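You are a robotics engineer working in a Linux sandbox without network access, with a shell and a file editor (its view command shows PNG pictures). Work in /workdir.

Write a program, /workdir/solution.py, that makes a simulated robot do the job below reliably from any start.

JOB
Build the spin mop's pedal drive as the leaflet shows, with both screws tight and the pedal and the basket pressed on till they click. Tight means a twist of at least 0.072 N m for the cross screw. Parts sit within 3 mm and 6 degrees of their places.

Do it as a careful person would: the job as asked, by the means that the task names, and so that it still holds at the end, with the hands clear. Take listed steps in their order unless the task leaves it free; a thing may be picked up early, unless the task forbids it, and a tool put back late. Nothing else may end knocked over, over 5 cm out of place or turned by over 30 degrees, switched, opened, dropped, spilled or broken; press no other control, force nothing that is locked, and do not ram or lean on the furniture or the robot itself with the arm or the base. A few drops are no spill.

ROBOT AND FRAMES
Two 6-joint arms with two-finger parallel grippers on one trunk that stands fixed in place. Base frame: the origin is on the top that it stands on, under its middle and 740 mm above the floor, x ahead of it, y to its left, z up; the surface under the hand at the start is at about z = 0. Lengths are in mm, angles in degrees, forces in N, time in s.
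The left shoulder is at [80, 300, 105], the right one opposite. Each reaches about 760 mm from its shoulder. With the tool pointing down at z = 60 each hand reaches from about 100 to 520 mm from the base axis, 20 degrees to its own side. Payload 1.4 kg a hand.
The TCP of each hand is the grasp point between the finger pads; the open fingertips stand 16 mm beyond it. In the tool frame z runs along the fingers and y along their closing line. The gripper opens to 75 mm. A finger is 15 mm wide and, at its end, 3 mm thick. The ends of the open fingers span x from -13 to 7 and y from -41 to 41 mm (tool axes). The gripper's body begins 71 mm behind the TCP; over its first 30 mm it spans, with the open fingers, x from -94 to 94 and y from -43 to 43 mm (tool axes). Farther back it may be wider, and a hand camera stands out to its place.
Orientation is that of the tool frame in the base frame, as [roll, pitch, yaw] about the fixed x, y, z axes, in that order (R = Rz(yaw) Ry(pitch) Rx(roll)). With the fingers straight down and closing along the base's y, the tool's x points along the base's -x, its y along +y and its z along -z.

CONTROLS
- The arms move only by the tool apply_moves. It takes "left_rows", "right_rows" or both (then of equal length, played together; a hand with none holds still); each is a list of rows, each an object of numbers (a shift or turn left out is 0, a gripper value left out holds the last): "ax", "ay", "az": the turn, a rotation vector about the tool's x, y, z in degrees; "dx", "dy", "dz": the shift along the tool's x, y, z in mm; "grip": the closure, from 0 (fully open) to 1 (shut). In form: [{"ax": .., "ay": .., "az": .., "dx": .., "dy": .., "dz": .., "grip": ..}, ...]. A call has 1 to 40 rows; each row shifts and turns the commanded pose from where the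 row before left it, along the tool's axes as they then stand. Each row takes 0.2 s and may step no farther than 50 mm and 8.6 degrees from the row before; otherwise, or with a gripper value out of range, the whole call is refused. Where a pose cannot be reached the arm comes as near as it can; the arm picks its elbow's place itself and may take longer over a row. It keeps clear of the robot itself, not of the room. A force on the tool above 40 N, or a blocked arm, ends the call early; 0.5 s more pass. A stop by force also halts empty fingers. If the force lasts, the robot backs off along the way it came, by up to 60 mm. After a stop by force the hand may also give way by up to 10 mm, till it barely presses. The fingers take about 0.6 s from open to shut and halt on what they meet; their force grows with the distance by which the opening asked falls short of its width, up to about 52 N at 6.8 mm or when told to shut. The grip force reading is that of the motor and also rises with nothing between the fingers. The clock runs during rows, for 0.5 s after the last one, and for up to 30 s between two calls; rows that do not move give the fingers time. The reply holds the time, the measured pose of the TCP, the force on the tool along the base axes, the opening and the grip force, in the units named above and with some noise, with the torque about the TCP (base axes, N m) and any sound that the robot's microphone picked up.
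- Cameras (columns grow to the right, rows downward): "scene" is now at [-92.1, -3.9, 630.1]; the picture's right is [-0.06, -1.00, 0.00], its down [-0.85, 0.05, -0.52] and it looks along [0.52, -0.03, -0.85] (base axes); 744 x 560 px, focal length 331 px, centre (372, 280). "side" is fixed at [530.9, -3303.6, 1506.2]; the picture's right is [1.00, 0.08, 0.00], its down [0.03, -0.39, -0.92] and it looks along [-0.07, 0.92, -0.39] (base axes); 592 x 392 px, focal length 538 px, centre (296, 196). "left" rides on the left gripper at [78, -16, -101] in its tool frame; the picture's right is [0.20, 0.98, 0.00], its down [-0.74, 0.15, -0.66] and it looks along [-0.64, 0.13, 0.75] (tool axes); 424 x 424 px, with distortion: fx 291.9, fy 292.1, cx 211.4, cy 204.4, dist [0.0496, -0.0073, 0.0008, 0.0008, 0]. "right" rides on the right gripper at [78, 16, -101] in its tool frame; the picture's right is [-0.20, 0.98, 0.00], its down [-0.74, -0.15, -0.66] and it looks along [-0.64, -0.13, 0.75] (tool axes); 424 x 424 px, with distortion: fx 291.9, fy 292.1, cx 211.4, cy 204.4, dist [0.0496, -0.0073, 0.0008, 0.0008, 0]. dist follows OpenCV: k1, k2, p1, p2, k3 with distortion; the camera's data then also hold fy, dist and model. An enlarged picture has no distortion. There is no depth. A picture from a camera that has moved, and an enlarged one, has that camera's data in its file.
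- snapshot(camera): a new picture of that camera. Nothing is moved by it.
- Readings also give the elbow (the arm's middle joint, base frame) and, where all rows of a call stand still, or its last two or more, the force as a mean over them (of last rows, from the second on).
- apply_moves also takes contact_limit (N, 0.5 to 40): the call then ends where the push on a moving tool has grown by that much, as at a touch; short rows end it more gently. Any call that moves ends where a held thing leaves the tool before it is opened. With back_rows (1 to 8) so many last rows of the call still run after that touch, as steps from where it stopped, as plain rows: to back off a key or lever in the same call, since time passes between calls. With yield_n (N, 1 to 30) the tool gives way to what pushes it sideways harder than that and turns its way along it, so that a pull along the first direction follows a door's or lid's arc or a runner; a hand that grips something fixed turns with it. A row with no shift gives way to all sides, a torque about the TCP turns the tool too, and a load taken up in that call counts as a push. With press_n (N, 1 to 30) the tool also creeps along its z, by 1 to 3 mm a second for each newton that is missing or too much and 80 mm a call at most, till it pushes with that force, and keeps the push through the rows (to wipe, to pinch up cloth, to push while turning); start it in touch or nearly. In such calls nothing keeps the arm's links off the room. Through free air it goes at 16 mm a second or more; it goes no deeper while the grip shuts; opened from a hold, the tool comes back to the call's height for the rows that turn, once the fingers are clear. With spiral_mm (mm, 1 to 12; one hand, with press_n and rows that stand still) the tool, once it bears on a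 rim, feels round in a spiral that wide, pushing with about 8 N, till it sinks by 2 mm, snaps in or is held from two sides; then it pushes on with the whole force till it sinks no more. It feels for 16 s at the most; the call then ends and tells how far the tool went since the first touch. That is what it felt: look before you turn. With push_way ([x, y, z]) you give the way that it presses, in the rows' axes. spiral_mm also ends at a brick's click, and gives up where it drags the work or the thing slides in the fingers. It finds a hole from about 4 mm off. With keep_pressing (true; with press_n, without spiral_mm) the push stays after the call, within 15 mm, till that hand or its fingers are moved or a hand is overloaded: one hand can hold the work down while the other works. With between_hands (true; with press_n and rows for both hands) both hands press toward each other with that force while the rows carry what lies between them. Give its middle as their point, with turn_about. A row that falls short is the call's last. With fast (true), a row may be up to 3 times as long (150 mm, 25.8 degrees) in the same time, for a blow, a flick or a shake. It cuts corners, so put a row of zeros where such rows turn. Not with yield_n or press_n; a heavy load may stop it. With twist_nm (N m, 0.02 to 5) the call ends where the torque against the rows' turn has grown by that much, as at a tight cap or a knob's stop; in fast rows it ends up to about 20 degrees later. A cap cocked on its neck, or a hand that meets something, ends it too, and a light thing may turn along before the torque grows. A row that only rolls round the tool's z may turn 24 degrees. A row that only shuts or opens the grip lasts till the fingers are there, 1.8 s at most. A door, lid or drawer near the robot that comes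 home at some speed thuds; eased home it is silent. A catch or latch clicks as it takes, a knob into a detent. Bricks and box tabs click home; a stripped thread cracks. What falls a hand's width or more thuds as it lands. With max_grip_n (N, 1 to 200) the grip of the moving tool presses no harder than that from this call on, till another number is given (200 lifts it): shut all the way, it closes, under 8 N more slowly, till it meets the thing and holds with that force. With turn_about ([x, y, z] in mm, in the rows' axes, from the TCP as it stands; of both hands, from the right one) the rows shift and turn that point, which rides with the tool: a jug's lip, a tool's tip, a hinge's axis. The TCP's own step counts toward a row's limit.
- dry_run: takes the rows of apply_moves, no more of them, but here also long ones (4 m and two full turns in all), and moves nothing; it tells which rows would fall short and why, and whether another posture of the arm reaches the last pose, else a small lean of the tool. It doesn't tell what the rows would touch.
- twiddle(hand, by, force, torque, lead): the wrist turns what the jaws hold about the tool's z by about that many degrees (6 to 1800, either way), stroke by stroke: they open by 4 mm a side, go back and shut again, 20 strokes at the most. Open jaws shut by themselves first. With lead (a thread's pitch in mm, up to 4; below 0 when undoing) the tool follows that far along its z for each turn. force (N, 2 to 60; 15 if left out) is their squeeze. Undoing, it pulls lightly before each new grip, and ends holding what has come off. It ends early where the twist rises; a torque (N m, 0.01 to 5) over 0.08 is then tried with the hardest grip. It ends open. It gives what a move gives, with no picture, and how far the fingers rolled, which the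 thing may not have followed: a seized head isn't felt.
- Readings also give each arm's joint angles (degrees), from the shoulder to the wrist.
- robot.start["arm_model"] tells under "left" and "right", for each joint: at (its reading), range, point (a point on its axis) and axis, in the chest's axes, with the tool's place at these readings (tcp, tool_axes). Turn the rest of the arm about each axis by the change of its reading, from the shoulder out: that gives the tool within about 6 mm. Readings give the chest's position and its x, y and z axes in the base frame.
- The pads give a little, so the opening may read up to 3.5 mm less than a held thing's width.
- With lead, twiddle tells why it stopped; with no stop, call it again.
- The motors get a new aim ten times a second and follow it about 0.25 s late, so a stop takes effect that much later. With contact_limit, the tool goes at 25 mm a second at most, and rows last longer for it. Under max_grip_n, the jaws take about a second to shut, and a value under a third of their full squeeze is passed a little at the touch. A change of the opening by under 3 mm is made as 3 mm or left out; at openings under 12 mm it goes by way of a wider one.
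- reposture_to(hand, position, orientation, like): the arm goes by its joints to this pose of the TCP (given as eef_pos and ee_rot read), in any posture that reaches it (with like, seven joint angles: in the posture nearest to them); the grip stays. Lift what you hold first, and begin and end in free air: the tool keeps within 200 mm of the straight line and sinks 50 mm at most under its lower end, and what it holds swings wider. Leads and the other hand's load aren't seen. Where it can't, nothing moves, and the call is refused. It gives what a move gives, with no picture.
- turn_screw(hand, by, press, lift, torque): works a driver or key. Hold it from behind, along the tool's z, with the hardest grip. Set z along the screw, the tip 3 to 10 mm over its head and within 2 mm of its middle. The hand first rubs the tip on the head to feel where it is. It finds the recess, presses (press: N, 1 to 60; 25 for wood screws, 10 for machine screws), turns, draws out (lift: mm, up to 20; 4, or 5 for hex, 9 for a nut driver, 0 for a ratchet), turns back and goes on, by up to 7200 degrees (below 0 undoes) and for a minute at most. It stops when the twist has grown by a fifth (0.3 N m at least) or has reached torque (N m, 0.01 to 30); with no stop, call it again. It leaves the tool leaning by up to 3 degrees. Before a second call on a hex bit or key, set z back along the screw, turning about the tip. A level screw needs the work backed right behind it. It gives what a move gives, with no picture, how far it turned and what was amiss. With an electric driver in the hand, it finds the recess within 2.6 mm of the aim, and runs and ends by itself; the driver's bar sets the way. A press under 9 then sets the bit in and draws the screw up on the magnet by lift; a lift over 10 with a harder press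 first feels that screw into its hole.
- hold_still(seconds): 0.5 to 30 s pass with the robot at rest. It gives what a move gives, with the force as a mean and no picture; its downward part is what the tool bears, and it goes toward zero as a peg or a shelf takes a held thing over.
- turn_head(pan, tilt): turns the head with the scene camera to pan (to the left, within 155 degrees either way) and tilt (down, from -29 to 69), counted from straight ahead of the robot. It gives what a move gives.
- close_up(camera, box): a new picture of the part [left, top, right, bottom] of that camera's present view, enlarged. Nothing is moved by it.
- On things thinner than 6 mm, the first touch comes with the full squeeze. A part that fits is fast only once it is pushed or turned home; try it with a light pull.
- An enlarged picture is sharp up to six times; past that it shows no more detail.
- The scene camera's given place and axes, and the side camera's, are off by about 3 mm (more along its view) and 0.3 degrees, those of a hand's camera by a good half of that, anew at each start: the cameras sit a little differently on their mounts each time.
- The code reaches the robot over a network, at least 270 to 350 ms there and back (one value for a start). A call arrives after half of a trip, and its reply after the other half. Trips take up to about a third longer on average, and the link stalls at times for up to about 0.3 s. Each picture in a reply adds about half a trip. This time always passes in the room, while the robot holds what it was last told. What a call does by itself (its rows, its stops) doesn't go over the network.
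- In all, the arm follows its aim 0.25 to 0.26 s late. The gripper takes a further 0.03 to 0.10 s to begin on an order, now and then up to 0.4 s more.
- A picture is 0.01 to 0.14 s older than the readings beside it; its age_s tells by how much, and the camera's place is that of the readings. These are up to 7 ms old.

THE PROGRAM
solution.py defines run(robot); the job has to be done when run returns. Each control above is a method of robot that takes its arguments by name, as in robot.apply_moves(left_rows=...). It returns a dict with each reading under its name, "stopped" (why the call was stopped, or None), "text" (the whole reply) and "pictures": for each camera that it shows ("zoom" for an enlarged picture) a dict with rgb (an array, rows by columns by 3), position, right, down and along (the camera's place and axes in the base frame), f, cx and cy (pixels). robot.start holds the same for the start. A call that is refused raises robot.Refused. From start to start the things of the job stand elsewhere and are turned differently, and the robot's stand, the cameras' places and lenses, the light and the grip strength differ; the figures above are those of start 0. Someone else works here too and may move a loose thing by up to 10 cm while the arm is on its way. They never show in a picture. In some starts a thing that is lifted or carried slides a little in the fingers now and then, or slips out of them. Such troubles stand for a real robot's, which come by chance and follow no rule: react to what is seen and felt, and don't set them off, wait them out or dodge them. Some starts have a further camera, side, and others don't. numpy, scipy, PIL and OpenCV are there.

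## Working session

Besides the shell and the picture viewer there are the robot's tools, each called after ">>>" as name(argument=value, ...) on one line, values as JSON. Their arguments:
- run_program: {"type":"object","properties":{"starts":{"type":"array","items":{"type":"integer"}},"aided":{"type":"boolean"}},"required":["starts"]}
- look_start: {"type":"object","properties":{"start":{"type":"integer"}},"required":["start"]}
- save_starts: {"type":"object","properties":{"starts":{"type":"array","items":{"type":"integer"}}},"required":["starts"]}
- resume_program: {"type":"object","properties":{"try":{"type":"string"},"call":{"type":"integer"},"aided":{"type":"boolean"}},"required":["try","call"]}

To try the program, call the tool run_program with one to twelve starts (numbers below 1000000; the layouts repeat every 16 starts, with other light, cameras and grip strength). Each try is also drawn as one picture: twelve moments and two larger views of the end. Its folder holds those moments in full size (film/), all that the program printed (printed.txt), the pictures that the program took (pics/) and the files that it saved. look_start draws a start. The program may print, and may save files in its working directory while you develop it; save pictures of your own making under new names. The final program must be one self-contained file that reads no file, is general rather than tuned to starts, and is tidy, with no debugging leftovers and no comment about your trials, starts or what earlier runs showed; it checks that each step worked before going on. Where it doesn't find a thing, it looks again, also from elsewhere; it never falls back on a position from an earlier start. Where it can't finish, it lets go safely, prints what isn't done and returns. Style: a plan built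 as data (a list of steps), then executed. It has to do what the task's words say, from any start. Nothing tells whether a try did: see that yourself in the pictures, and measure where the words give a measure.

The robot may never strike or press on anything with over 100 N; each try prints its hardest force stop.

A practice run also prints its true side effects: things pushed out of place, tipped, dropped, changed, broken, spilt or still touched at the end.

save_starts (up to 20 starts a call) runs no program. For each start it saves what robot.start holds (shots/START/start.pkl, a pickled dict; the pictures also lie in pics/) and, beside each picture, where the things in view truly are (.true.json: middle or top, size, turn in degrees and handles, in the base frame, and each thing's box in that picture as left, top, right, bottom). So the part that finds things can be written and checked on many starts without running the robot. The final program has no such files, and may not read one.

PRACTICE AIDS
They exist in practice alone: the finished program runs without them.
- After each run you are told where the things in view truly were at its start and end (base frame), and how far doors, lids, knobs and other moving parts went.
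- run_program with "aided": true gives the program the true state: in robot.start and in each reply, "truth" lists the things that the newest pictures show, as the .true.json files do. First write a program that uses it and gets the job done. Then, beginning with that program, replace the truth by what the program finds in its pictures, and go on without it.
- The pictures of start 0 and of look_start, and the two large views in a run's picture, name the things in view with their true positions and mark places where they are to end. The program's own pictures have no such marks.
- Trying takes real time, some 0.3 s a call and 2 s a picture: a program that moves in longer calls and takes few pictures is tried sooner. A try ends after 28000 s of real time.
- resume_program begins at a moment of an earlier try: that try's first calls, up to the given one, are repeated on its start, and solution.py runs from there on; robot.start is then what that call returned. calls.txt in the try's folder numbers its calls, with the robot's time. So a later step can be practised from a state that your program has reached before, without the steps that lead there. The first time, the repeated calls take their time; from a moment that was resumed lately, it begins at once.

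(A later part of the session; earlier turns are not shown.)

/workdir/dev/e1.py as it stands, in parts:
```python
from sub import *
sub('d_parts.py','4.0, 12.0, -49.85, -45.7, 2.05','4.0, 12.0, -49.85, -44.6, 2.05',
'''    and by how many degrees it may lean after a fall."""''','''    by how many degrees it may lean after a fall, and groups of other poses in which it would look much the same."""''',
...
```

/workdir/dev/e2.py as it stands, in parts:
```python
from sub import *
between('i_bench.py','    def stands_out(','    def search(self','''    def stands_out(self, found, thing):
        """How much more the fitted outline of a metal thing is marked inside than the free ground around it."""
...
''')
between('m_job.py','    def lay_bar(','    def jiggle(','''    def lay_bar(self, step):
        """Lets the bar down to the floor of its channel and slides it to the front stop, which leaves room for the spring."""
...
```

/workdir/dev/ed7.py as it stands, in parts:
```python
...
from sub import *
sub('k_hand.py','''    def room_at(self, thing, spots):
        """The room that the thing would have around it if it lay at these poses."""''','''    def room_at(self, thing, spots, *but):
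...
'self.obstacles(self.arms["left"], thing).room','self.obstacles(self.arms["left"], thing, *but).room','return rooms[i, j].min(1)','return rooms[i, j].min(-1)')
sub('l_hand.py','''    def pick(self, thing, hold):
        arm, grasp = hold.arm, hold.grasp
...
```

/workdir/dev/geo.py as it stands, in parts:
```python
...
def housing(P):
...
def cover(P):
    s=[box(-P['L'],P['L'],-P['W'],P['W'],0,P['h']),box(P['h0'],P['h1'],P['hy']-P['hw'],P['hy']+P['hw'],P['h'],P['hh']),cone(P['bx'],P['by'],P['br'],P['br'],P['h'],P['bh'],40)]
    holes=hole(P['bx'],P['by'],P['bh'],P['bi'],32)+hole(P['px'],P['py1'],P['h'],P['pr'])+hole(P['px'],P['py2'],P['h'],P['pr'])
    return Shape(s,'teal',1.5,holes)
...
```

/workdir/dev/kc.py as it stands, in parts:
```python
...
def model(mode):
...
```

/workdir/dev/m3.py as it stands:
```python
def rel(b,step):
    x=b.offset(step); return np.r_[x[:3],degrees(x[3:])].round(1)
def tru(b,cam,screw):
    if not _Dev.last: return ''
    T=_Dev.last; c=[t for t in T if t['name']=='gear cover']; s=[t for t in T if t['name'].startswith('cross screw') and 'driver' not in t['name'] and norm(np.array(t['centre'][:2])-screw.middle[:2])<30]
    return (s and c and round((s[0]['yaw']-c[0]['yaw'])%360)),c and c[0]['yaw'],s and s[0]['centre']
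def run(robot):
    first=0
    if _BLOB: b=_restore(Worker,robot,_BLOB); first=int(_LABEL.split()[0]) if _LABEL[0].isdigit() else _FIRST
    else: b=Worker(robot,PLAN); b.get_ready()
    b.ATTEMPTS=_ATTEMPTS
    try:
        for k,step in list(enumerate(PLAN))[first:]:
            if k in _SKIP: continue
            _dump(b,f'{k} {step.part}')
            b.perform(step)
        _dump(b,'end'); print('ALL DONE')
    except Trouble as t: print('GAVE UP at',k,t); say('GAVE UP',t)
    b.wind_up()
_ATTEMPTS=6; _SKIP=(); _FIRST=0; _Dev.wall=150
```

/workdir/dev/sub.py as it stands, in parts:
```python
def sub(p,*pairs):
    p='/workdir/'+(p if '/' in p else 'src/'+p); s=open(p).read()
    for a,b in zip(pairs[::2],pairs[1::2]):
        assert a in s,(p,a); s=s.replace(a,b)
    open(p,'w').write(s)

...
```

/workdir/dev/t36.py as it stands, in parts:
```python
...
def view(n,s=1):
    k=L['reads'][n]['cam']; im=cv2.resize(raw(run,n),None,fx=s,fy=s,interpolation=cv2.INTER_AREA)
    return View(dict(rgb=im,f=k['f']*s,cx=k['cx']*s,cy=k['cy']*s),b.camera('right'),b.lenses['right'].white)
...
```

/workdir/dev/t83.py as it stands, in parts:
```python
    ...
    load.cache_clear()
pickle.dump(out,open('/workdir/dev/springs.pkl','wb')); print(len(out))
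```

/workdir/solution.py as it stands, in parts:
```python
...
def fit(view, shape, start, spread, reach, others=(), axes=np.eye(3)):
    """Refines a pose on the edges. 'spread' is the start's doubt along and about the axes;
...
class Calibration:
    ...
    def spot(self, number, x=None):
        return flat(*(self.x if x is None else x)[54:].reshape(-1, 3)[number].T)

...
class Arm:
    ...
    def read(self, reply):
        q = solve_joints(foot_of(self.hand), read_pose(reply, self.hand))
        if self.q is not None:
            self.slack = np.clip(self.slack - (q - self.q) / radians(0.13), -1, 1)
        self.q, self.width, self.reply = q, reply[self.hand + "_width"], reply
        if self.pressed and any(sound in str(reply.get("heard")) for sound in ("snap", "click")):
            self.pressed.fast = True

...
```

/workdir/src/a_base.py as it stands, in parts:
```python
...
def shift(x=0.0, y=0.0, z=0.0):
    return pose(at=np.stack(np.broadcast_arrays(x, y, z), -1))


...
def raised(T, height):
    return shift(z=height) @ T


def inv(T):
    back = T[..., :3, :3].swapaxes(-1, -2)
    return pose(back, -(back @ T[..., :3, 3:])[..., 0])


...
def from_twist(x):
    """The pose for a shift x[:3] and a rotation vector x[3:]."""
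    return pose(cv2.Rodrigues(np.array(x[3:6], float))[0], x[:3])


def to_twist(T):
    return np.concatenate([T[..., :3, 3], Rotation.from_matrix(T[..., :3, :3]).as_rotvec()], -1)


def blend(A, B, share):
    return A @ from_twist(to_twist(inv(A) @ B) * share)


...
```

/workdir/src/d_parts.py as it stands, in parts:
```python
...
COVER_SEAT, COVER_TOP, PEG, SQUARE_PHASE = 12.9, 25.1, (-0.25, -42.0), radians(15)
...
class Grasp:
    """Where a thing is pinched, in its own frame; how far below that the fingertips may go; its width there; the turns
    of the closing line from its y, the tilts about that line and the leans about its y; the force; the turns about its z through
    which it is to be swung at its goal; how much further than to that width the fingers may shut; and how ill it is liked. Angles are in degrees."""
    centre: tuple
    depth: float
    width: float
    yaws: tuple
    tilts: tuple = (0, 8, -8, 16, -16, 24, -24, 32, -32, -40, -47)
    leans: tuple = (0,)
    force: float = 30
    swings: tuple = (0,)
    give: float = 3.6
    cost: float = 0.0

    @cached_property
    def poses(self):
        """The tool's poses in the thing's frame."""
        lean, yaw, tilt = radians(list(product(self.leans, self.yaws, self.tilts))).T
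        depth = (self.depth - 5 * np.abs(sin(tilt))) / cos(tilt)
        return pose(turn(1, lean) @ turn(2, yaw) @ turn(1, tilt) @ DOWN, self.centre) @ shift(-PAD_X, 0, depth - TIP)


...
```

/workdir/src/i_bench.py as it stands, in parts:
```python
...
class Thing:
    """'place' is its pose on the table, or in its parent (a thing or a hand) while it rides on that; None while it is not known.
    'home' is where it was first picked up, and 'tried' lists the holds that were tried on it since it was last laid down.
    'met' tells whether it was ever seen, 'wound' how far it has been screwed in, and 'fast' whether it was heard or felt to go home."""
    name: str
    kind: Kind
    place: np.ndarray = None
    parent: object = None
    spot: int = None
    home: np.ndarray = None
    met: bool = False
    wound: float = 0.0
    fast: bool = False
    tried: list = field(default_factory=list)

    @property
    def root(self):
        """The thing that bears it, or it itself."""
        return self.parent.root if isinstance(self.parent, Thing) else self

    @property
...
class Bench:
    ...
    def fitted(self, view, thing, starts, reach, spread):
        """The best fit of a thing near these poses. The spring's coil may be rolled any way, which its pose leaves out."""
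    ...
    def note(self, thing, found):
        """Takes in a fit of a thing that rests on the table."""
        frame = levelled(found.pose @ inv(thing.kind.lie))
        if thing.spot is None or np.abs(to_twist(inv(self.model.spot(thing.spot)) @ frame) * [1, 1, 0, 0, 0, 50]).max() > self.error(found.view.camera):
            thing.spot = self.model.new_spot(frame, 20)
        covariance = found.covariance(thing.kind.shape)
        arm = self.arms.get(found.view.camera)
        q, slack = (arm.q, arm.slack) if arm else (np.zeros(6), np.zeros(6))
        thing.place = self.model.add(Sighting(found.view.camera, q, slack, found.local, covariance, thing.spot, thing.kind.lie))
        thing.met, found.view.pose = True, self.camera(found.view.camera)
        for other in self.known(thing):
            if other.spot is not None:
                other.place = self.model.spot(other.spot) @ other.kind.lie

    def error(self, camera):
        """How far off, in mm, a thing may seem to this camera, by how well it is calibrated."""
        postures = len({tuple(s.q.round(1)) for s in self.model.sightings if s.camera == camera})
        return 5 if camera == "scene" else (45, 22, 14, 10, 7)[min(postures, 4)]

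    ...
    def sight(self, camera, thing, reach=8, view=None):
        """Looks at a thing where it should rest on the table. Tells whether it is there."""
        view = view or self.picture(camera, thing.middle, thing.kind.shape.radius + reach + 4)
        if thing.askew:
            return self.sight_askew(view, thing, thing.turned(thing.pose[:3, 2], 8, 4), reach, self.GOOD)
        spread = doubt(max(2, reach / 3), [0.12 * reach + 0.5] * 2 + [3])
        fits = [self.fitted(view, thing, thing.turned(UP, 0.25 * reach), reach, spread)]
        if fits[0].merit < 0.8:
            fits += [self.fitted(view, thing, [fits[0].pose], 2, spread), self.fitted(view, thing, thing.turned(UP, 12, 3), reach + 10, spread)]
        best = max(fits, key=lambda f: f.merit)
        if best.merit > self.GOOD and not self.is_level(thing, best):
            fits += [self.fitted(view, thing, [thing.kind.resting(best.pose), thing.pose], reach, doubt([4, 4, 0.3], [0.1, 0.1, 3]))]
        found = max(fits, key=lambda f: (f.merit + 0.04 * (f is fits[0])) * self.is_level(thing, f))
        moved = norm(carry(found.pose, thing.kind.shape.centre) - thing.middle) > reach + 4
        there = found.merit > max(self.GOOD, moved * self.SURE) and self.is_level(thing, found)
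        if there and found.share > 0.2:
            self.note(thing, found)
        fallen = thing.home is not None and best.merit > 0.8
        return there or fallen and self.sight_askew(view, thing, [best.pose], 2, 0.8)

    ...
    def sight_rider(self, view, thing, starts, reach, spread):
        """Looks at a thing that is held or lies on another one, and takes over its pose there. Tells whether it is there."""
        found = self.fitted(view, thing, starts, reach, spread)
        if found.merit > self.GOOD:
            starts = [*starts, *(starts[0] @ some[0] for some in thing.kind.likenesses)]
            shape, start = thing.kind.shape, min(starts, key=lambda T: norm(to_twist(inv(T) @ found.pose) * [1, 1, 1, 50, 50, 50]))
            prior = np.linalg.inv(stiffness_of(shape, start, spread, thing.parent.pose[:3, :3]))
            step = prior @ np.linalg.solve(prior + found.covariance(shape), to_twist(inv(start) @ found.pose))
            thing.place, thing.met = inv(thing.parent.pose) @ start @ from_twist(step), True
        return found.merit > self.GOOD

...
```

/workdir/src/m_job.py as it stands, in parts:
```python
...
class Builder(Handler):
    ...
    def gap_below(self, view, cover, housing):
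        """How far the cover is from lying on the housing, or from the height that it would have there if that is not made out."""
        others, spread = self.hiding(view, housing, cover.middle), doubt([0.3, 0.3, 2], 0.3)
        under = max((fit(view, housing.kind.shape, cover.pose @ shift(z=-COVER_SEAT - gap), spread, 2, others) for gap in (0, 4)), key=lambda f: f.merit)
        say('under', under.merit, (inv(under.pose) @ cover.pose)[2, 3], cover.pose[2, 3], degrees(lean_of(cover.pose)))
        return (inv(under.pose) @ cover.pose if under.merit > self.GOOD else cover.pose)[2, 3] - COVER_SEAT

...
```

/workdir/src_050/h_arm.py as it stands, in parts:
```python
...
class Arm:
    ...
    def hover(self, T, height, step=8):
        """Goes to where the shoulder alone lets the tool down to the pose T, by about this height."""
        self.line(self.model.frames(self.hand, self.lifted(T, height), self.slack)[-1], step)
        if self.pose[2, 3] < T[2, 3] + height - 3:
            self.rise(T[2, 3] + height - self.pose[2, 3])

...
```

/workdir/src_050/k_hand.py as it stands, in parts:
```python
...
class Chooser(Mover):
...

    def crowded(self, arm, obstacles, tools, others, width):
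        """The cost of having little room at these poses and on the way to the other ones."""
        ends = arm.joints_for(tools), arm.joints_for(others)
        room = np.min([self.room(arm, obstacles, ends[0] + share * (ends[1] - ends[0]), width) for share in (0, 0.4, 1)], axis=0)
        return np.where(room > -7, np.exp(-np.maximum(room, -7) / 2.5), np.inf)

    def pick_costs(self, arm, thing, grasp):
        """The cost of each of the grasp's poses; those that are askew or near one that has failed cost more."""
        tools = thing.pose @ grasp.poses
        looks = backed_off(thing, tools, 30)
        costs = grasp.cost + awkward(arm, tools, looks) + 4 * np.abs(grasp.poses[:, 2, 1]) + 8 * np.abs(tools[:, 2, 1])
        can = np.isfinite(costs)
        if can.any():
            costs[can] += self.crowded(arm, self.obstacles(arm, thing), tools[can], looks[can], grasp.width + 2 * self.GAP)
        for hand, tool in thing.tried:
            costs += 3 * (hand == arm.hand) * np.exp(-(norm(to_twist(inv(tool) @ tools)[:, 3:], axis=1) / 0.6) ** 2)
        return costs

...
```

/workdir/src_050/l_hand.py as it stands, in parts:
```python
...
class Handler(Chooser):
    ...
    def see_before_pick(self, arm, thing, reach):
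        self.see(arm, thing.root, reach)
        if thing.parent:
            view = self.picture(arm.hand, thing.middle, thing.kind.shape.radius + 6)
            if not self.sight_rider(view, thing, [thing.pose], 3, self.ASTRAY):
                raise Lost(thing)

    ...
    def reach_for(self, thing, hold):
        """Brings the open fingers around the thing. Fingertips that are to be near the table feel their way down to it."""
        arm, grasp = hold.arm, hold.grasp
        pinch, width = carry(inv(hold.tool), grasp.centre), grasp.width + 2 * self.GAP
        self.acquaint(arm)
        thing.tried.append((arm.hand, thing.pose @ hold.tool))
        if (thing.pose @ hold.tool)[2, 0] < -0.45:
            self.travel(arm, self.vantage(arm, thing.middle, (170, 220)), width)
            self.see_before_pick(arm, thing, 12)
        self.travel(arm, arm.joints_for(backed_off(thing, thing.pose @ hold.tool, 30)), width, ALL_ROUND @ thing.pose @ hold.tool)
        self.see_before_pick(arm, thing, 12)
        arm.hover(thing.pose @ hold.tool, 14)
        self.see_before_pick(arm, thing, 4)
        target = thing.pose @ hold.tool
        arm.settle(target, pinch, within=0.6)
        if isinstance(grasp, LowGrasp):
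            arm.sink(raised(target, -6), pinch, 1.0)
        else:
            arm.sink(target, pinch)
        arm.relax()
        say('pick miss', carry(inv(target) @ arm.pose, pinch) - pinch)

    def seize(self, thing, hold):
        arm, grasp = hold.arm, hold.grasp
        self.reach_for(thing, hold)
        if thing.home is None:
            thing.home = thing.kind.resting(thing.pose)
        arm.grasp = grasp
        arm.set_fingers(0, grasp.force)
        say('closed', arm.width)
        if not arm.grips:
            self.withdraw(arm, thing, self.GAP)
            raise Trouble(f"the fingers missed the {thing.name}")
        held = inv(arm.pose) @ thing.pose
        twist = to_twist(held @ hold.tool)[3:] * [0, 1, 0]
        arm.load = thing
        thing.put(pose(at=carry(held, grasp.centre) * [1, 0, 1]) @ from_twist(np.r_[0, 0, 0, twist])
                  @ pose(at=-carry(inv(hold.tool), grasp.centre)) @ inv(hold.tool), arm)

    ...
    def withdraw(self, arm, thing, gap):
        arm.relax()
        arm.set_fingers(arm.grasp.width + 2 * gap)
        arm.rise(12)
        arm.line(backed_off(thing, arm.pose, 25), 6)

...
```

```bash
cd /workdir && cat > /tmp/e.py <<'E'
import sys; sys.path.insert(0,'/workdir/dev')
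from sub import *
sub('i_bench.py','''Tells whether it is there."""
        found = self.fitted(view, thing, starts, reach, spread)
        if found.merit > self.GOOD:
            starts''','''Tells whether it is there.
        A coil looks half right in many poses, so it has to fit better than the other things."""
        found = self.fitted(view, thing, starts, reach, spread)
        there = found.merit > self.GOOD + 0.09 * isinstance(thing.kind.shape, Wire)
        if there:
            starts''',
'''from_twist(step), True
        return found.merit > self.GOOD''','''from_twist(step), True
        return there''',
'''    'met' tells whether it was ever seen, 'wound' how far it has been screwed in, and 'fast' whether it was heard or felt to go home."""''',
'''    'met' tells whether it was ever seen, 'misses' how often in a row the fingers have missed it, 'wound' how far it has been
    screwed in, and 'fast' whether it was heard or felt to go home."""''',
'''    met: bool = False
''','''    met: bool = False
    misses: int = 0
''')
sub('k_hand.py','''    def crowded(self''','''    def gap(self, thing):
        """How far from a thing the fingers come down on either side; there is little room in the housing."""
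        return self.GAP / 2 if thing.parent is self.things["housing"] else self.GAP

    def crowded(self''','looks[can], grasp.width + 2 * self.GAP)','looks[can], grasp.width + 2 * self.gap(thing))')
sub('l_hand.py','grasp.width + 2 * self.GAP\n','grasp.width + 2 * self.gap(thing)\n',
'''feel their way down to it."""''','''feel their way down to it.
        The height of a thing that lies on another one is in doubt, so after a miss it is taken to lie lower than it seems."""''',
'''        arm.hover(thing.pose @ hold.tool, 14)
        self.see_before_pick(arm, thing, 4)
''','''        arm.hover(thing.pose @ hold.tool, 4 + 2 * self.gap(thing))
        self.see_before_pick(arm, thing, 4)
        if thing.parent and not isinstance(grasp, LowGrasp):
            thing.place = raised(thing.place, -2.5 * (thing.misses % 3))
''',
'''        if not arm.grips:
            self.withdraw(arm, thing, self.GAP)''','''        thing.misses = 0 if arm.grips else thing.misses + 1
        if thing.misses:
            self.withdraw(arm, thing, self.gap(thing))''')
E
python /tmp/e.py && cat src/n_screw.py src/y_plan.py src/z_run.py; (time bash dev/dry.sh) 2>&1 | tail -24 | cut -c1-220
```

```text
# ---------------------------------------------------------------- the screws

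SCREW_HOME, SCREW_RUN = COVER_TOP - SCREW_SHANK, 4.8


def twirling(swing, tilts=(0,)):
    """The grasp that turns a standing screw by its head, through so many degrees either way."""
    return Grasp((0, 0, SCREW_SHANK), 0, 9.2, (0,), tilts, force=32, swings=tuple(np.linspace(swing, -swing, 5)))


class Fitter(Builder):
    """Runs the screws down with the fingers and tightens them with the screwdriver. The assembly stands free, so
    a screw that can go no further turns it along; pressed down by the screwdriver, that takes about twice the twist asked for."""
    RECESS, TIGHT = 2.5, 0.13
    WHOLE_RUN, LONGEST_RUN = 6.05 * 2 * pi, 7.4 * 2 * pi

    def follow_turn(self, camera, screw):
        """Finds the assembly anew, which may have turned along with a screw, and gives that clockwise turn."""
        cover, about = screw.root, pose(at=screw.middle)
        before = cover.kind.resting(cover.pose)
        view = self.picture(camera, cover.middle, cover.kind.shape.radius + 20)
        starts = about @ spin(-radians(np.r_[0:28:2.5, -2.5])) @ inv(about) @ before
        found = self.fitted(view, cover, starts, 8, doubt([3, 3, 1.5], [0.7, 0.7, 3]))
        if found.merit < 0.4 and found.share > 0.2:
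            raise Lost(cover)
        if found.merit > self.GOOD and found.share > 0.12:
            cover.put(found.pose)
        return -wrap(yaw_of(cover.pose) - yaw_of(before))

    def make_room(self, step, screw):
        """Sees to it that the assembly can turn along with a screw without pushing anything."""
        about = pose(at=screw.middle)
        if self.room_for_work(about @ spin(-1.5 * self.SPIN) @ inv(about) @ self.things["housing"].pose) < 0:
            self.slide_work(step)

    # ------------------------------------------------------------ with the fingers

    def at_head(self, step, turned, offset):
        """The tool's poses that have the fingertips so turned, and so far from where the screw stands in the cover."""
        return pose(turned, carry(self.things[step.host].pose, [*step.seat[:2], COVER_TOP]) + offset) @ pose(at=-FINGERTIP)

    def off_head(self, arm, step, level):
        """How far the fingertips are from the screw, at this height over the cover."""
        return arm.pose[:3, 3] - self.at_head(step, arm.pose[:3, :3], level * UP)[:3, 3]

    def feel_cover(self, arm, step, turned):
        """Lets the open fingers down around the screw's head, with care. Gives the height at which they seem to meet the cover."""
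        arm.hover(self.at_head(step, turned, 0), 13)
        self.follow_turn(arm.hand, self.things[step.part])
        arm.settle(self.at_head(step, turned, 0), FINGERTIP, within=1.2)
        level = arm.sink(self.at_head(step, turned, -7 * UP), FINGERTIP, 0.9) - 7
        arm.relax()
        return level

    def gap_under(self, screw):
        """How high a screw's head should stand over the cover, by how far it has been turned."""
        return SCREW_RUN * np.clip(1 - screw.wound / self.WHOLE_RUN, 0, 1)

    def clear_cover(self, arm, step, level):
        """Lifts the fingertips off the cover as far as the head allows, or the screw would clamp them to it."""
        gap, height = self.gap_under(self.things[step.part]), self.off_head(arm, step, level)[2]
        least = min(gap + 0.4, 1.5 + 0.4 * gap)
        if gap > 1.1 and height < least:
            arm.rise(least + 0.5 - height)
        if self.off_head(arm, step, level)[2] > gap + 2.3:
            arm.goal = arm.q
            arm.sink(self.at_head(step, arm.pose[:3, :3], (level + least) * UP), FINGERTIP, 0.9)

    def twirl(self, arm, step, swing, berth):
        """Turns the pinched screw clockwise through one stroke, pressing on it to keep the assembly still, and draws it back
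        towards its berth meanwhile. The assembly is watched on the way. Near the end the screw is turned lightly and a little at a time, till that turns along."""
        screw = self.things[step.part]
        angles = np.linspace(0, radians(2 * swing), int(np.ceil(swing / 4)) + 1)[1:]
        at = carry(arm.pose, FINGERTIP - 0.7 * X * (self.off_head(arm, step, 0) @ arm.pose[:3, 0]))
        ways = at + np.outer(angles / angles[-1], np.r_[np.clip(berth - screw.middle[:2], -3, 3), 0])
        path = arm.joints_for(pose(turn(2, -angles), ways) @ pose(at=-at) @ arm.pose)
        spun = 0.0
        while len(path) and not screw.fast:
            free = int((self.WHOLE_RUN - screw.wound) / angles[0])
            part, path = np.split(path, [np.clip(free, 1, 9)])
            arm.follow(part + [arm.pushing(posture, FINGERTIP, 4.5 if free > 1 else 0.5) for posture in part], free=False)
            screw.wound += len(part) * angles[0]
            screw.place = shift(*step.seat[:2], SCREW_HOME + self.gap_under(screw))
            if len(path) or free <= 1:
                spun += self.follow_turn(arm.hand, screw)
                screw.fast = free <= 9 and spun > radians(3.5 if free <= 1 else 8)
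                say('  creep', degrees(screw.wound), arm.twist(at), arm.force, tru(self, arm.hand, screw))

    def run_down(self, step):
        """Turns a standing screw with the fingertips, stroke by stroke, till its head is at the cover."""
        screw, cover = self.things[step.part], self.things[step.host]
        self.make_room(step, screw)
        goals, berth = cover.kind.resting(cover.pose) @ self.seats(step), screw.middle[:2]
        hold = cheapest(self.best_hold(arm, screw, twirling(swing, (0, 6, -6)), 1000 / swing + np.array([0, 4, 4]), goals, step.lift)
                        for arm in self.arms.values() for swing in (108, 102, 96, 84, 66, 45))
        if hold.arm is None:
            raise Trouble(f"no hand can turn {screw.name}")
        arm, swing = hold.arm, hold.grasp.swings[0]
        back = (hold.goal @ spin(radians(swing) * cos(np.linspace(pi, 0, 16)[1:])) @ hold.tool)[:, :3, :3]
        self.travel(arm, arm.joints_for(self.at_head(step, back[-1], step.lift * UP)), 20, self.at_head(step, back[::-2], -3 * UP))
        self.see(arm, cover, 8)
        arm.grasp, misses, bias, level = hold.grasp, 0, np.zeros(3), self.feel_cover(arm, step, back[-1])
        while misses < 4:
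            self.clear_cover(arm, step, level)
            arm.set_fingers(0, arm.grasp.force)
            misses = 0 if arm.grips else misses + 1
            say('pinch', level, self.off_head(arm, step, level), arm.width, arm.force)
            if arm.grips:
                self.twirl(arm, step, swing, berth)
            if screw.fast or screw.wound > self.LONGEST_RUN:
                self.withdraw(arm, screw, self.GAP)
                return self.see(arm, cover, 8)
            say('  twirled', arm.force, self.off_head(arm, step, level))
            heights, gap = level + np.minimum(8 + 4 * np.arange(len(back)), 15), self.gap_under(screw)
            landing = self.at_head(step, back[-1], (level + 0.5 * gap - 0.8) * UP - bias)
            arm.swoop(arm.joints_for(self.at_head(step, back, np.outer(heights, UP))), landing, 20)
            screw.wound -= self.follow_turn(arm.hand, screw)
            miss = self.off_head(arm, step, level)
            say('stroke', degrees(screw.wound), 'gap', gap, 'miss', miss, 'bias', bias, arm.force, tru(self, arm.hand, screw))
            bias += 0.5 * np.clip(miss - (0.4 + 0.35 * gap) * UP, [-4, -4, -1], [4, 4, 1.5])
            if misses or norm(miss[:2]) > 2.8 or miss[2] > 1.2 + 0.7 * gap:
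                arm.rise(11)
                arm.refresh()
                level = self.feel_cover(arm, step, back[-1])
        raise Trouble(f"the fingers miss the head of {screw.name}")

    def is_down(self, step):
        """Whether the screw has taken the assembly along, or else its head is seen close over the cover."""
        screw, cover = self.things[step.part], self.things[step.host]
        for view in self.looks_at(screw, (35, 62)) if screw.wound > self.LONGEST_RUN and not screw.fast else ():
            if self.sight_rider(view, screw, cover.pose @ shift(*step.seat[:2], SCREW_HOME + np.array([0, 2, 4])), 3, doubt([0.3, 0.3, 2], 1)):
                say('gap', screw.place[:3, 3] - [*step.seat[:2], SCREW_HOME])
                screw.fast, screw.wound = screw.place[2, 3] < SCREW_HOME + 1.2, self.WHOLE_RUN
                break
        return screw.fast

    # ------------------------------------------------------------ with the screwdriver

    def find_tip(self, view, driver, height=None):
        """Where the view shows the screwdriver's tip, given its height; None if it is not made out."""
        start = driver.pose if height is None else raised(driver.pose, height - driver.pose[2, 3])
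        bit = bit_shape()
        found = fit(view, bit, sweep(view, bit, start, 14)[1], doubt([3, 3, 0.1], [3, 3, 0.1]), 1.5)
        dark = sample(view.tinted(bit.colour), view.project(carry(found.pose, np.outer(range(4, 13), UP)))[None]).mean()
        say('  bit', round(found.merit, 2), found.pose[:3, 3] - driver.pose[:3, 3], dark)
        return found.pose[:3, 3] if found.merit > 0.4 and dark > 0.6 else None

    def watch(self, arm, step, height=None):
        """Finds the screw's head and the screwdriver's tip in one picture of the other hand's camera."""
        driver, screw, camera = arm.load, self.things[step.mate], self.other(arm).hand
        arm.check_grip()
        self.follow_turn(camera, screw)
        view = self.picture(camera, driver.pose[:3, 3] + 8 * UP, 55)
        self.sight_rider(view, screw, [screw.root.pose @ shift(*step.seat[:2], SCREW_HOME)], 3, doubt([1.5, 1.5, 0.1], 0.2))
        tip, grip = self.find_tip(view, driver, height), carry(driver.pose, arm.grasp.centre)
        if tip is not None:
            swing = Rotation.from_rotvec(np.cross(unit(driver.pose[:3, 3] - grip), unit(tip - grip))).as_matrix()
            driver.place = inv(arm.pose) @ pose(swing @ driver.pose[:3, :3], tip)

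    def upright(self, arm, step, turned, height, aside=(0, 0)):
        """The tool's poses that have the screwdriver so turned, with its tip so high over the screw's head."""
        return pose(turned, carry(self.things[step.mate].pose, [*aside, SCREW_LENGTH + height])) @ inv(arm.load.place)

    def feel_length(self, arm, step, turned):
        """Finds how far the screwdriver reaches, by touching the cover beside the screw."""
        aside, low = (14, -10 * np.sign(step.seat[1])), SCREW_SHANK - SCREW_LENGTH
        arm.hover(self.upright(arm, step, turned, low, aside), 10)
        self.watch(arm, step)
        if arm.sink(self.upright(arm, step, turned, low - 12, aside), arm.load.place[:3, 3], 1.1) < 1:
            raise Trouble("the screwdriver does not meet the cover")
        arm.relax()
        self.watch(arm, step, carry(self.things[step.mate].pose, [*aside, SCREW_SHANK])[2])
        arm.rise(12)

    def engage(self, arm, step, turned):
        """Sets the bit into the screw's recess."""
        driver, screw, nudge = arm.load, self.things[step.mate], np.zeros(2)
        for _ in range(8):
            arm.hover(self.upright(arm, step, turned, 0, nudge), 7)
            self.watch(arm, step)
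            tip = driver.place[:3, 3]
            arm.settle(self.upright(arm, step, turned, 0, nudge), tip, within=0.9)
            arm.sink(self.upright(arm, step, turned, 2, nudge), tip)
            if norm(carry(inv(screw.pose), driver.pose[:3, 3])[:2] - nudge) > 1.5:
                arm.settle(self.upright(arm, step, turned, 0, nudge), tip, within=0.9)
            arm.sink(self.upright(arm, step, turned, -self.RECESS - 2, nudge), tip, 0.9)
            arm.push(arm.q, tip, 4)
            view = self.picture(self.other(arm).hand, driver.pose[:3, 3] + 8 * UP, 55)
            seen = self.find_tip(view, driver, screw.pose[2, 3] + SCREW_LENGTH - self.RECESS)
            miss = carry(inv(screw.pose), driver.pose[:3, 3] if seen is None else seen)[:2]
            say('engage', miss, 'felt', carry(inv(screw.pose), driver.pose[:3, 3]) - [0, 0, SCREW_LENGTH])
            if norm(miss) < 3:
                return
            nudge = 0.7 * nudge - 0.3 * np.clip(miss, -2.5, 2.5)
            arm.relax()
            arm.rise(9)
        raise Trouble(f"the bit does not find the recess of {screw.name}")

    def drive(self, arm, step, turns):
        """Turns the engaged bit through one sweep, pressing on it. Tells whether the screw is tight."""
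        driver, screw = arm.load, self.things[step.mate]
        at, tip, force, spun = driver.pose[:3, 3], driver.place[:3, 3], 11, 0.0
        for posture in arm.joints_for(pose(turns, at) @ inv(driver.place)):
            arm.push(posture, tip, force)
            spun += self.follow_turn(self.other(arm).hand, screw)
            say('drive', force, degrees(spun), arm.twist(at), driver.pose[:3, 3] - at, arm.force, tru(self, self.other(arm).hand, screw))
            if spun > radians(4):
                if arm.twist(at) > self.TIGHT or force > 12:
                    return True
                force, spun = 16, radians(1)
        return False

    def tighten(self, step):
        """Tightens a screw with the screwdriver in one hand, while the other hand watches."""
        driver, screw, cover = self.things[step.part], self.things[step.mate], self.things[step.host]
        self.make_room(step, screw)
        grasp = driver.kind.grasps[0]
        hold = self.fetch(driver, cover.kind.resting(cover.pose) @ self.seats(step), step.lift, grasp)
        arm, watcher = hold.arm, self.other(hold.arm)
        turns = (hold.goal @ spin(radians(np.linspace(grasp.swings[0], grasp.swings[-1], 14))))[:, :3, :3]
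        self.travel(arm, arm.joints_for(self.upright(arm, step, turns[0], step.lift)))
        arm.station = np.concatenate([arm.joints_for(self.upright(arm, step, turns[[0, 3, 6, 8, 11, 13]], h)) for h in (0, step.lift)])
        self.travel(watcher, self.vantage(watcher, (screw.middle + cover.middle) / 2 + 12 * UP, (200, 450), slants=(35, 60)), 0)
        watcher.station = watcher.q[None]
        self.see(watcher, cover, 8)
        self.watch(arm, step)
        _dump(self, step.mate + ' up')
        self.feel_length(arm, step, turns[0])
        for _ in range(10):
            self.engage(arm, step, turns[0])
            tight = self.drive(arm, step, turns)
            arm.relax()
            arm.rise(step.lift if tight else 12)
            if tight:
                arm.station = watcher.station = None
                return
            arm.follow(arm.joints_for(self.upright(arm, step, turns[::-1], 11)))
        raise Trouble(f"{screw.name} does not get tight")

    def put_back(self, step):
        """Lays a tool where it was taken from."""
        tool = self.things[step.part]
        spots = shift(*np.r_[[[0, 0]], ring(0, 0, 15, 8)].T) @ tool.home
        room = self.room_at(tool, spots)
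        hold = self.fetch(tool, spots[room >= min(room.max(), 20)], 40, tool.kind.grasps[-1])
        self.lay_down(hold.arm, hold.goal)

    def is_back(self, step):
        tool = self.things[step.part]
        if tool.home is None or tool.parent:
            return not tool.parent
        return norm(tool.middle - carry(tool.home, tool.kind.shape.centre)) < 35 and tool.pose[:3, 2] @ tool.home[:3, 2] > cos(radians(20))
def screw_steps():
    screws = [(f"screw {k + 1}", post) for k, post in enumerate(POSTS)]
    return [
        *(Step(f"stand {screw} in its hole", Builder.stand_screw, Builder.is_seated, screw, "cover",
               (*post, SCREW_HOME + SCREW_RUN), turns=36, entry=9.2, lift=34) for screw, post in screws),
        *(Step(f"run {screw} down", Fitter.run_down, Fitter.is_down, screw, "cover",
               (*post, SCREW_HOME + SCREW_RUN), turns=36, lift=30, grasp=twirling(90)) for screw, post in screws),
        *(Step(f"tighten {screw}", Fitter.tighten, None, "screwdriver", "cover",
               (*post, COVER_TOP + 1.5), turns=36, lift=30, mate=screw) for screw, post in screws),
        Step("put the screwdriver back", Fitter.put_back, Fitter.is_back, "screwdriver"),
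    ]


PLAN = [
    Step("set the housing down within easy reach", Builder.draw_near, None, "housing"),
    Step("lay the toothed bar in its channel", Builder.lay_bar, Builder.is_at_stop, "bar",
         seat=(CHANNEL_X, -41.5, 4.7), entry=7.5, lift=33, play=(2.5, 6, 3)),
    Step("lay the spring behind the bar", Builder.lay_spring, Builder.is_seated, "spring",
         seat=(-52.5, 28.5, 10.7), turns=2, entry=8, lift=35, mate="bar", play=(2.5, 4, 3.5)),
    Step("put the yellow gear on the middle pin", Builder.mount_gear, Builder.is_seated, "yellow gear",
         seat=(PINS["yellow gear"], AXLE_Y, 4.8), turns=24, entry=27, lift=48),
    Step("put the red spindle on the end pin", Builder.mount_gear, Builder.is_seated, "spindle",
         seat=(PINS["spindle"], AXLE_Y, 4.8), turns=12, entry=22, lift=48, mate="yellow gear"),
    Step("put the white gear on the first pin", Builder.mount_gear, Builder.is_seated, "white gear",
         seat=(PINS["white gear"], AXLE_Y, 4.8), turns=28, entry=27, lift=48, mate="yellow gear"),
    Step("put the cover on", Builder.close_cover, Builder.is_closed, "cover", seat=(0, 0, COVER_SEAT), entry=33, lift=72),
    *screw_steps(),
    Step("press the pedal on till it clicks", Builder.press_on, Builder.is_fast, "pedal",
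         seat=(-50.1, -86, 14.25), turns=2, entry=9, lift=36, mate="bar"),
    Step("press the basket on till it clicks", Builder.press_on, Builder.is_fast, "basket",
         seat=(PINS["spindle"], AXLE_Y, 50.8), turns=4, entry=18, lift=38, mate="spindle"),
]
def run(robot):
    worker, left = Worker(robot, PLAN), list(PLAN)
    try:
        worker.get_ready()
        while left:
            worker.perform(left[0])
            print(f"Done: {left.pop(0).text}.")
    except Exception as trouble:
        print(f"Giving up: {trouble}.\nNot done: {'; '.join(step.text for step in left)}.")
    finally:
        worker.wind_up()
site [ 379. -222.] -111 78.0 bar 4 | spring 7 | yellow 2 | spindl 2 | white 1 | cover inf/7 | cover 2 | screw 28/16 | screw 8 | screw 15/15 | screwd 7 | screwd 5 | screwd 2 | pedal inf/9 | pedal 2 | basket 2
7 rows 5392
site [ 380. -101.] 114 82.0 bar 5 | spring 7 | yellow 1 | spindl 3 | white 3 | cover inf/8 | cover 2 | screw 10/16 | screw inf/17 | screw 9 | screwd 12/14 | screwd 8 | screwd 1 | pedal 6 | basket 3
8 rows 5570
site [372. 17.] -87 71.0 bar 4 | spring 7 | yellow 2 | spindl 1 | white 2 | cover inf/7 | cover 2 | screw 8 | screw inf/16 | screw 8 | screwd 8 | screwd 7 | screwd 1 | pedal 2 | basket 2
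9 rows 5853
site [395. -75.] -30 79.0 bar 7 | spring 7 | yellow 1 | spindl 2 | white 2 | cover 3 | screw inf/16 | screw 8 | screw 9/16 | screwd 10/12 | screwd 12/11 | screwd 6 | screwd inf/9 | screwd 2 | pedal 5 | basket 3
Trying to lay the toothed bar in its channel: the right hand cannot reach that far.
10 rows 5017
site [400. 9.] 0 76.0 bar 7 | bar 3 | spring 7 | yellow 1 | spindl 2 | white 1 | cover 3 | screw 8 | screw 9 | screwd 9 | screwd 9 | screwd 1 | pedal 3 | basket 3
11 rows 6059
site [255. 115.] -150 73.0 bar 4 | spring 6 | yellow 3 | spindl 1 | white 1 | cover 2 | screw inf/18 | screw 8 | screw inf/20 | screw 8 | screwd 7 | screwd 5 | screwd 1 | pedal inf/8 | pedal 2 | basket 3
12 rows 5488
site [345. 25.] 30 71.0 bar 4 | spring 6 | yellow 1 | spindl 2 | white 1 | cover 2 | screw 12/16 | screw 9 | screwd 11/13 | screwd 13/12 | screwd 6 | screwd 5 | pedal 2 | basket 3
13 rows 5705
site [380. -51.] 0 75.0 bar 4 | spring 7 | yellow 1 | spindl 2 | white 1 | cover 4 | screw inf/16 | screw 8 | screw 9/16 | screwd 10/12 | screwd 11/12 | screwd 1 | pedal 3 | basket 2
14 rows 5886
site [405. 35.] -60 75.0 bar 7 | spring 7 | yellow 1 | spindl 2 | white 1 | cover 4 | screw 7 | screw 19/16 | screw 8 | screwd inf/14 | screwd 6 | screwd 4 | screwd inf/9 | screwd 3 | pedal 3 | basket 3
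15 rows 5589
site [325. 55.] -60 73.0 bar 4 | spring 7 | yellow 1 | spindl 2 | white 3 | cover 4 | screw inf/16 | screw 8 | screw 11/16 | screwd 9/12 | screwd 8 | screwd 1 | pedal 2 | basket 2

real	1m29.316s
user	2m48.600s
sys	0m0.654s
```

```bash
cd /workdir && cat dev/build.py && python dev/build.py && cp -r src src_052 && wc solution.py && grep -n "say(\|_dump\|_tb\|tru(\|rel(\|truth\|pickle\|open(\|print(" solution.py; python -c "
import ast,re,collections
s=open('solution.py').read(); t=ast.parse(s)
names=[n.name for n in ast.walk(t) if isinstance(n,(ast.FunctionDef,ast.ClassDef))]+[x.id for n in t.body if isinstance(n,ast.Assign) for tt in n.targets for x in ast.walk(tt) if isinstance(x,ast.Name)]+[a.asname or a.name for n in t.body if isinstance(n,(ast.Import,ast.ImportFrom)) for a in n.names]
c=collections.Counter(re.findall(r'\w+',s)); print('unused',[n for n in names if c[n]<2]); print('longest',max(map(len,s.splitlines())))
import importlib.util,builtins,symtable
import solution
def walk(tb):
    for y in tb.get_symbols():
        if y.is_global() and y.is_referenced() and not hasattr(solution,y.get_name()) and not hasattr(builtins,y.get_name()): print('undefined',y.get_name(),tb.get_name())
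    for ch in tb.get_children(): walk(ch)
walk(symtable.symtable(s,'s','exec'))
"; df -h /workdir | tail -1
```

```text
"""build.py [dev main file] [try state-label]   (no args: the final program)"""
import sys,glob,pickle,base64,zlib
src='\n\n'.join(open(f).read().strip('\n')+'\n' for f in sorted(glob.glob('/workdir/src/[a-z]_*.py')))
if len(sys.argv)>1:
    src+='\n\n'+open('/workdir/dev/hook.py').read()+'\n_BLOB = None\n'
    src+='_STARTS = '+repr({tuple(map(float,pickle.load(open(f,'rb'))['pictures']['scene']['position'])):int(f.split('/')[-2]) for f in glob.glob('/workdir/shots/*/start.pkl')})+'\n'
    if len(sys.argv)>2:
        sys.path.insert(0,'/workdir/dev'); import util; blob=util.load(sys.argv[2])['states'][sys.argv[3]]
        src+=f"_LABEL = {sys.argv[3]!r}\n_BLOB = _zl.decompress(_b64.b64decode({base64.b64encode(zlib.compress(blob))!r}))\n"
        print('resume at call',pickle.loads(blob)['n'])
    src+=open('/workdir/dev/'+sys.argv[1]).read()+'\nrun = _guard(run)\n'
else:
    import re
    src=''.join(l for l in src.splitlines(True) if not re.match(r' *(say|_dump)\(',l))
    assert not re.search(r'\b(say|rel|tru|_dump)\(|_tb',src)
compile(src,'solution.py','exec'); open('/workdir/solution.py','w').write(src)
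  2926  19225 157961 solution.py
510:    def footprint(self):
2853:                print(f"Trying to {step.text}: {trouble}.")
2922:            print(f"Done: {left.pop(0).text}.")
2924:        print(f"Giving up: {trouble}.\nNot done: {'; '.join(step.text for step in left)}.")
unused ['blend', '__post_init__', 'Y']
longest 163
undefined y top
undefined solid top
/dev/vda        252G   11G   71G  13% /
```

```bash
cd /workdir && grep -n "def blend" -A6 src/*.py; grep -n "\bY\b" src/*.py; grep -n "blend" dev/hook.py dev/m3.py dev/dry.py | head; awk 'length>150{print FILENAME": "FNR": "length}' solution.py
```

```text
src/a_base.py:100:def blend(A, B, share):
src/a_base.py-101-    return A @ from_twist(to_twist(inv(A) @ B) * share)
src/a_base.py-102-
src/a_base.py-103-
src/a_base.py-104-def adjoint(T):
src/a_base.py-105-    """Turns a twist in the frame T into the same twist in the frame that T is given in."""
src/a_base.py-106-    R = T[:3, :3]
src/a_base.py:26:X, Y, UP = np.eye(3)
solution.py: 546: 155
solution.py: 1494: 152
solution.py: 1655: 155
solution.py: 2345: 153
solution.py: 2619: 163
```

```bash
cd /workdir && cat > /tmp/e.py <<'E'
import sys; sys.path.insert(0,'/workdir/dev')
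from sub import *
sub('a_base.py','''def blend(A, B, share):
    return A @ from_twist(to_twist(inv(A) @ B) * share)


''','')
sub('d_parts.py','''how much further than to that width the fingers may shut; and how ill it is liked. Angles are in degrees."""''','''how much further than to that width the fingers may shut; and how ill it is liked.
    Angles are in degrees."""''')
sub('i_bench.py','''        if thing.spot is None or np.abs(to_twist(inv(self.model.spot(thing.spot)) @ frame) * [1, 1, 0, 0, 0, 50]).max() > self.error(found.view.camera):
''','''        moved = np.inf if thing.spot is None else np.abs(to_twist(inv(self.model.spot(thing.spot)) @ frame) * [1, 1, 0, 0, 0, 50]).max()
        if moved > self.error(found.view.camera):
''')
sub('n_screw.py','''        towards its berth meanwhile. The assembly is watched on the way. Near the end the screw is turned lightly and a little at a time, till that turns along."""''','''        towards its berth meanwhile. The assembly is watched on the way. Near the end the screw is turned lightly and a little
        at a time, till the assembly turns along."""''')
sub('m_job.py','''        under = max((fit(view, housing.kind.shape, cover.pose @ shift(z=-COVER_SEAT - gap), spread, 2, others) for gap in (0, 4)), key=lambda f: f.merit)
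''','''        fits = [fit(view, housing.kind.shape, cover.pose @ shift(z=-COVER_SEAT - gap), spread, 2, others) for gap in (0, 4)]
        under = max(fits, key=lambda f: f.merit)
''')
E
python /tmp/e.py && sed -n 1655p solution.py; python dev/build.py && rm -r src_052 && cp -r src src_052 && cp solution.py src_052/solution.txt && (cd dev && timeout 100 python dry.py 0 | tail -2 | cut -c1-200)
```

```text
        heading, lean, yaw = np.array([(heading, lean, yaw) for lean in radians(kind.leans) for heading in np.linspace(0, 2 * pi, 2 + int(lean / 0.06))[1:]
0 rows 5376 cpu [1, 0, 0, 0, 0, 0, 0, 0, 0, 0, 0, 0, 0, 0, 0, 0]
  site [375. -55.] -30 68.0   bar 8 | spring 7 | yellow 1 | spindl 1 | white  2 | cover 3 | screw  8 | screw  8 | screwd 7 | screwd 4 | screwd 3 | pedal 2 | basket 2
```

```bash
cd /workdir && cat > /tmp/e.py <<'E'
import sys; sys.path.insert(0,'/workdir/dev')
from sub import *
sub('i_bench.py','''for lean in radians(kind.leans) for heading in np.linspace(0, 2 * pi, 2 + int(lean / 0.06))[1:]
''','''for lean in radians(kind.leans)
                                       for heading in np.linspace(0, 2 * pi, 2 + int(lean / 0.06))[1:]
''')
E
python /tmp/e.py; python dev/build.py && rm -r src_052 && cp -r src src_052 && cp solution.py src_052/solution.txt && python -c "import solution; print(len(solution.PLAN))"
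```

```text
16
```

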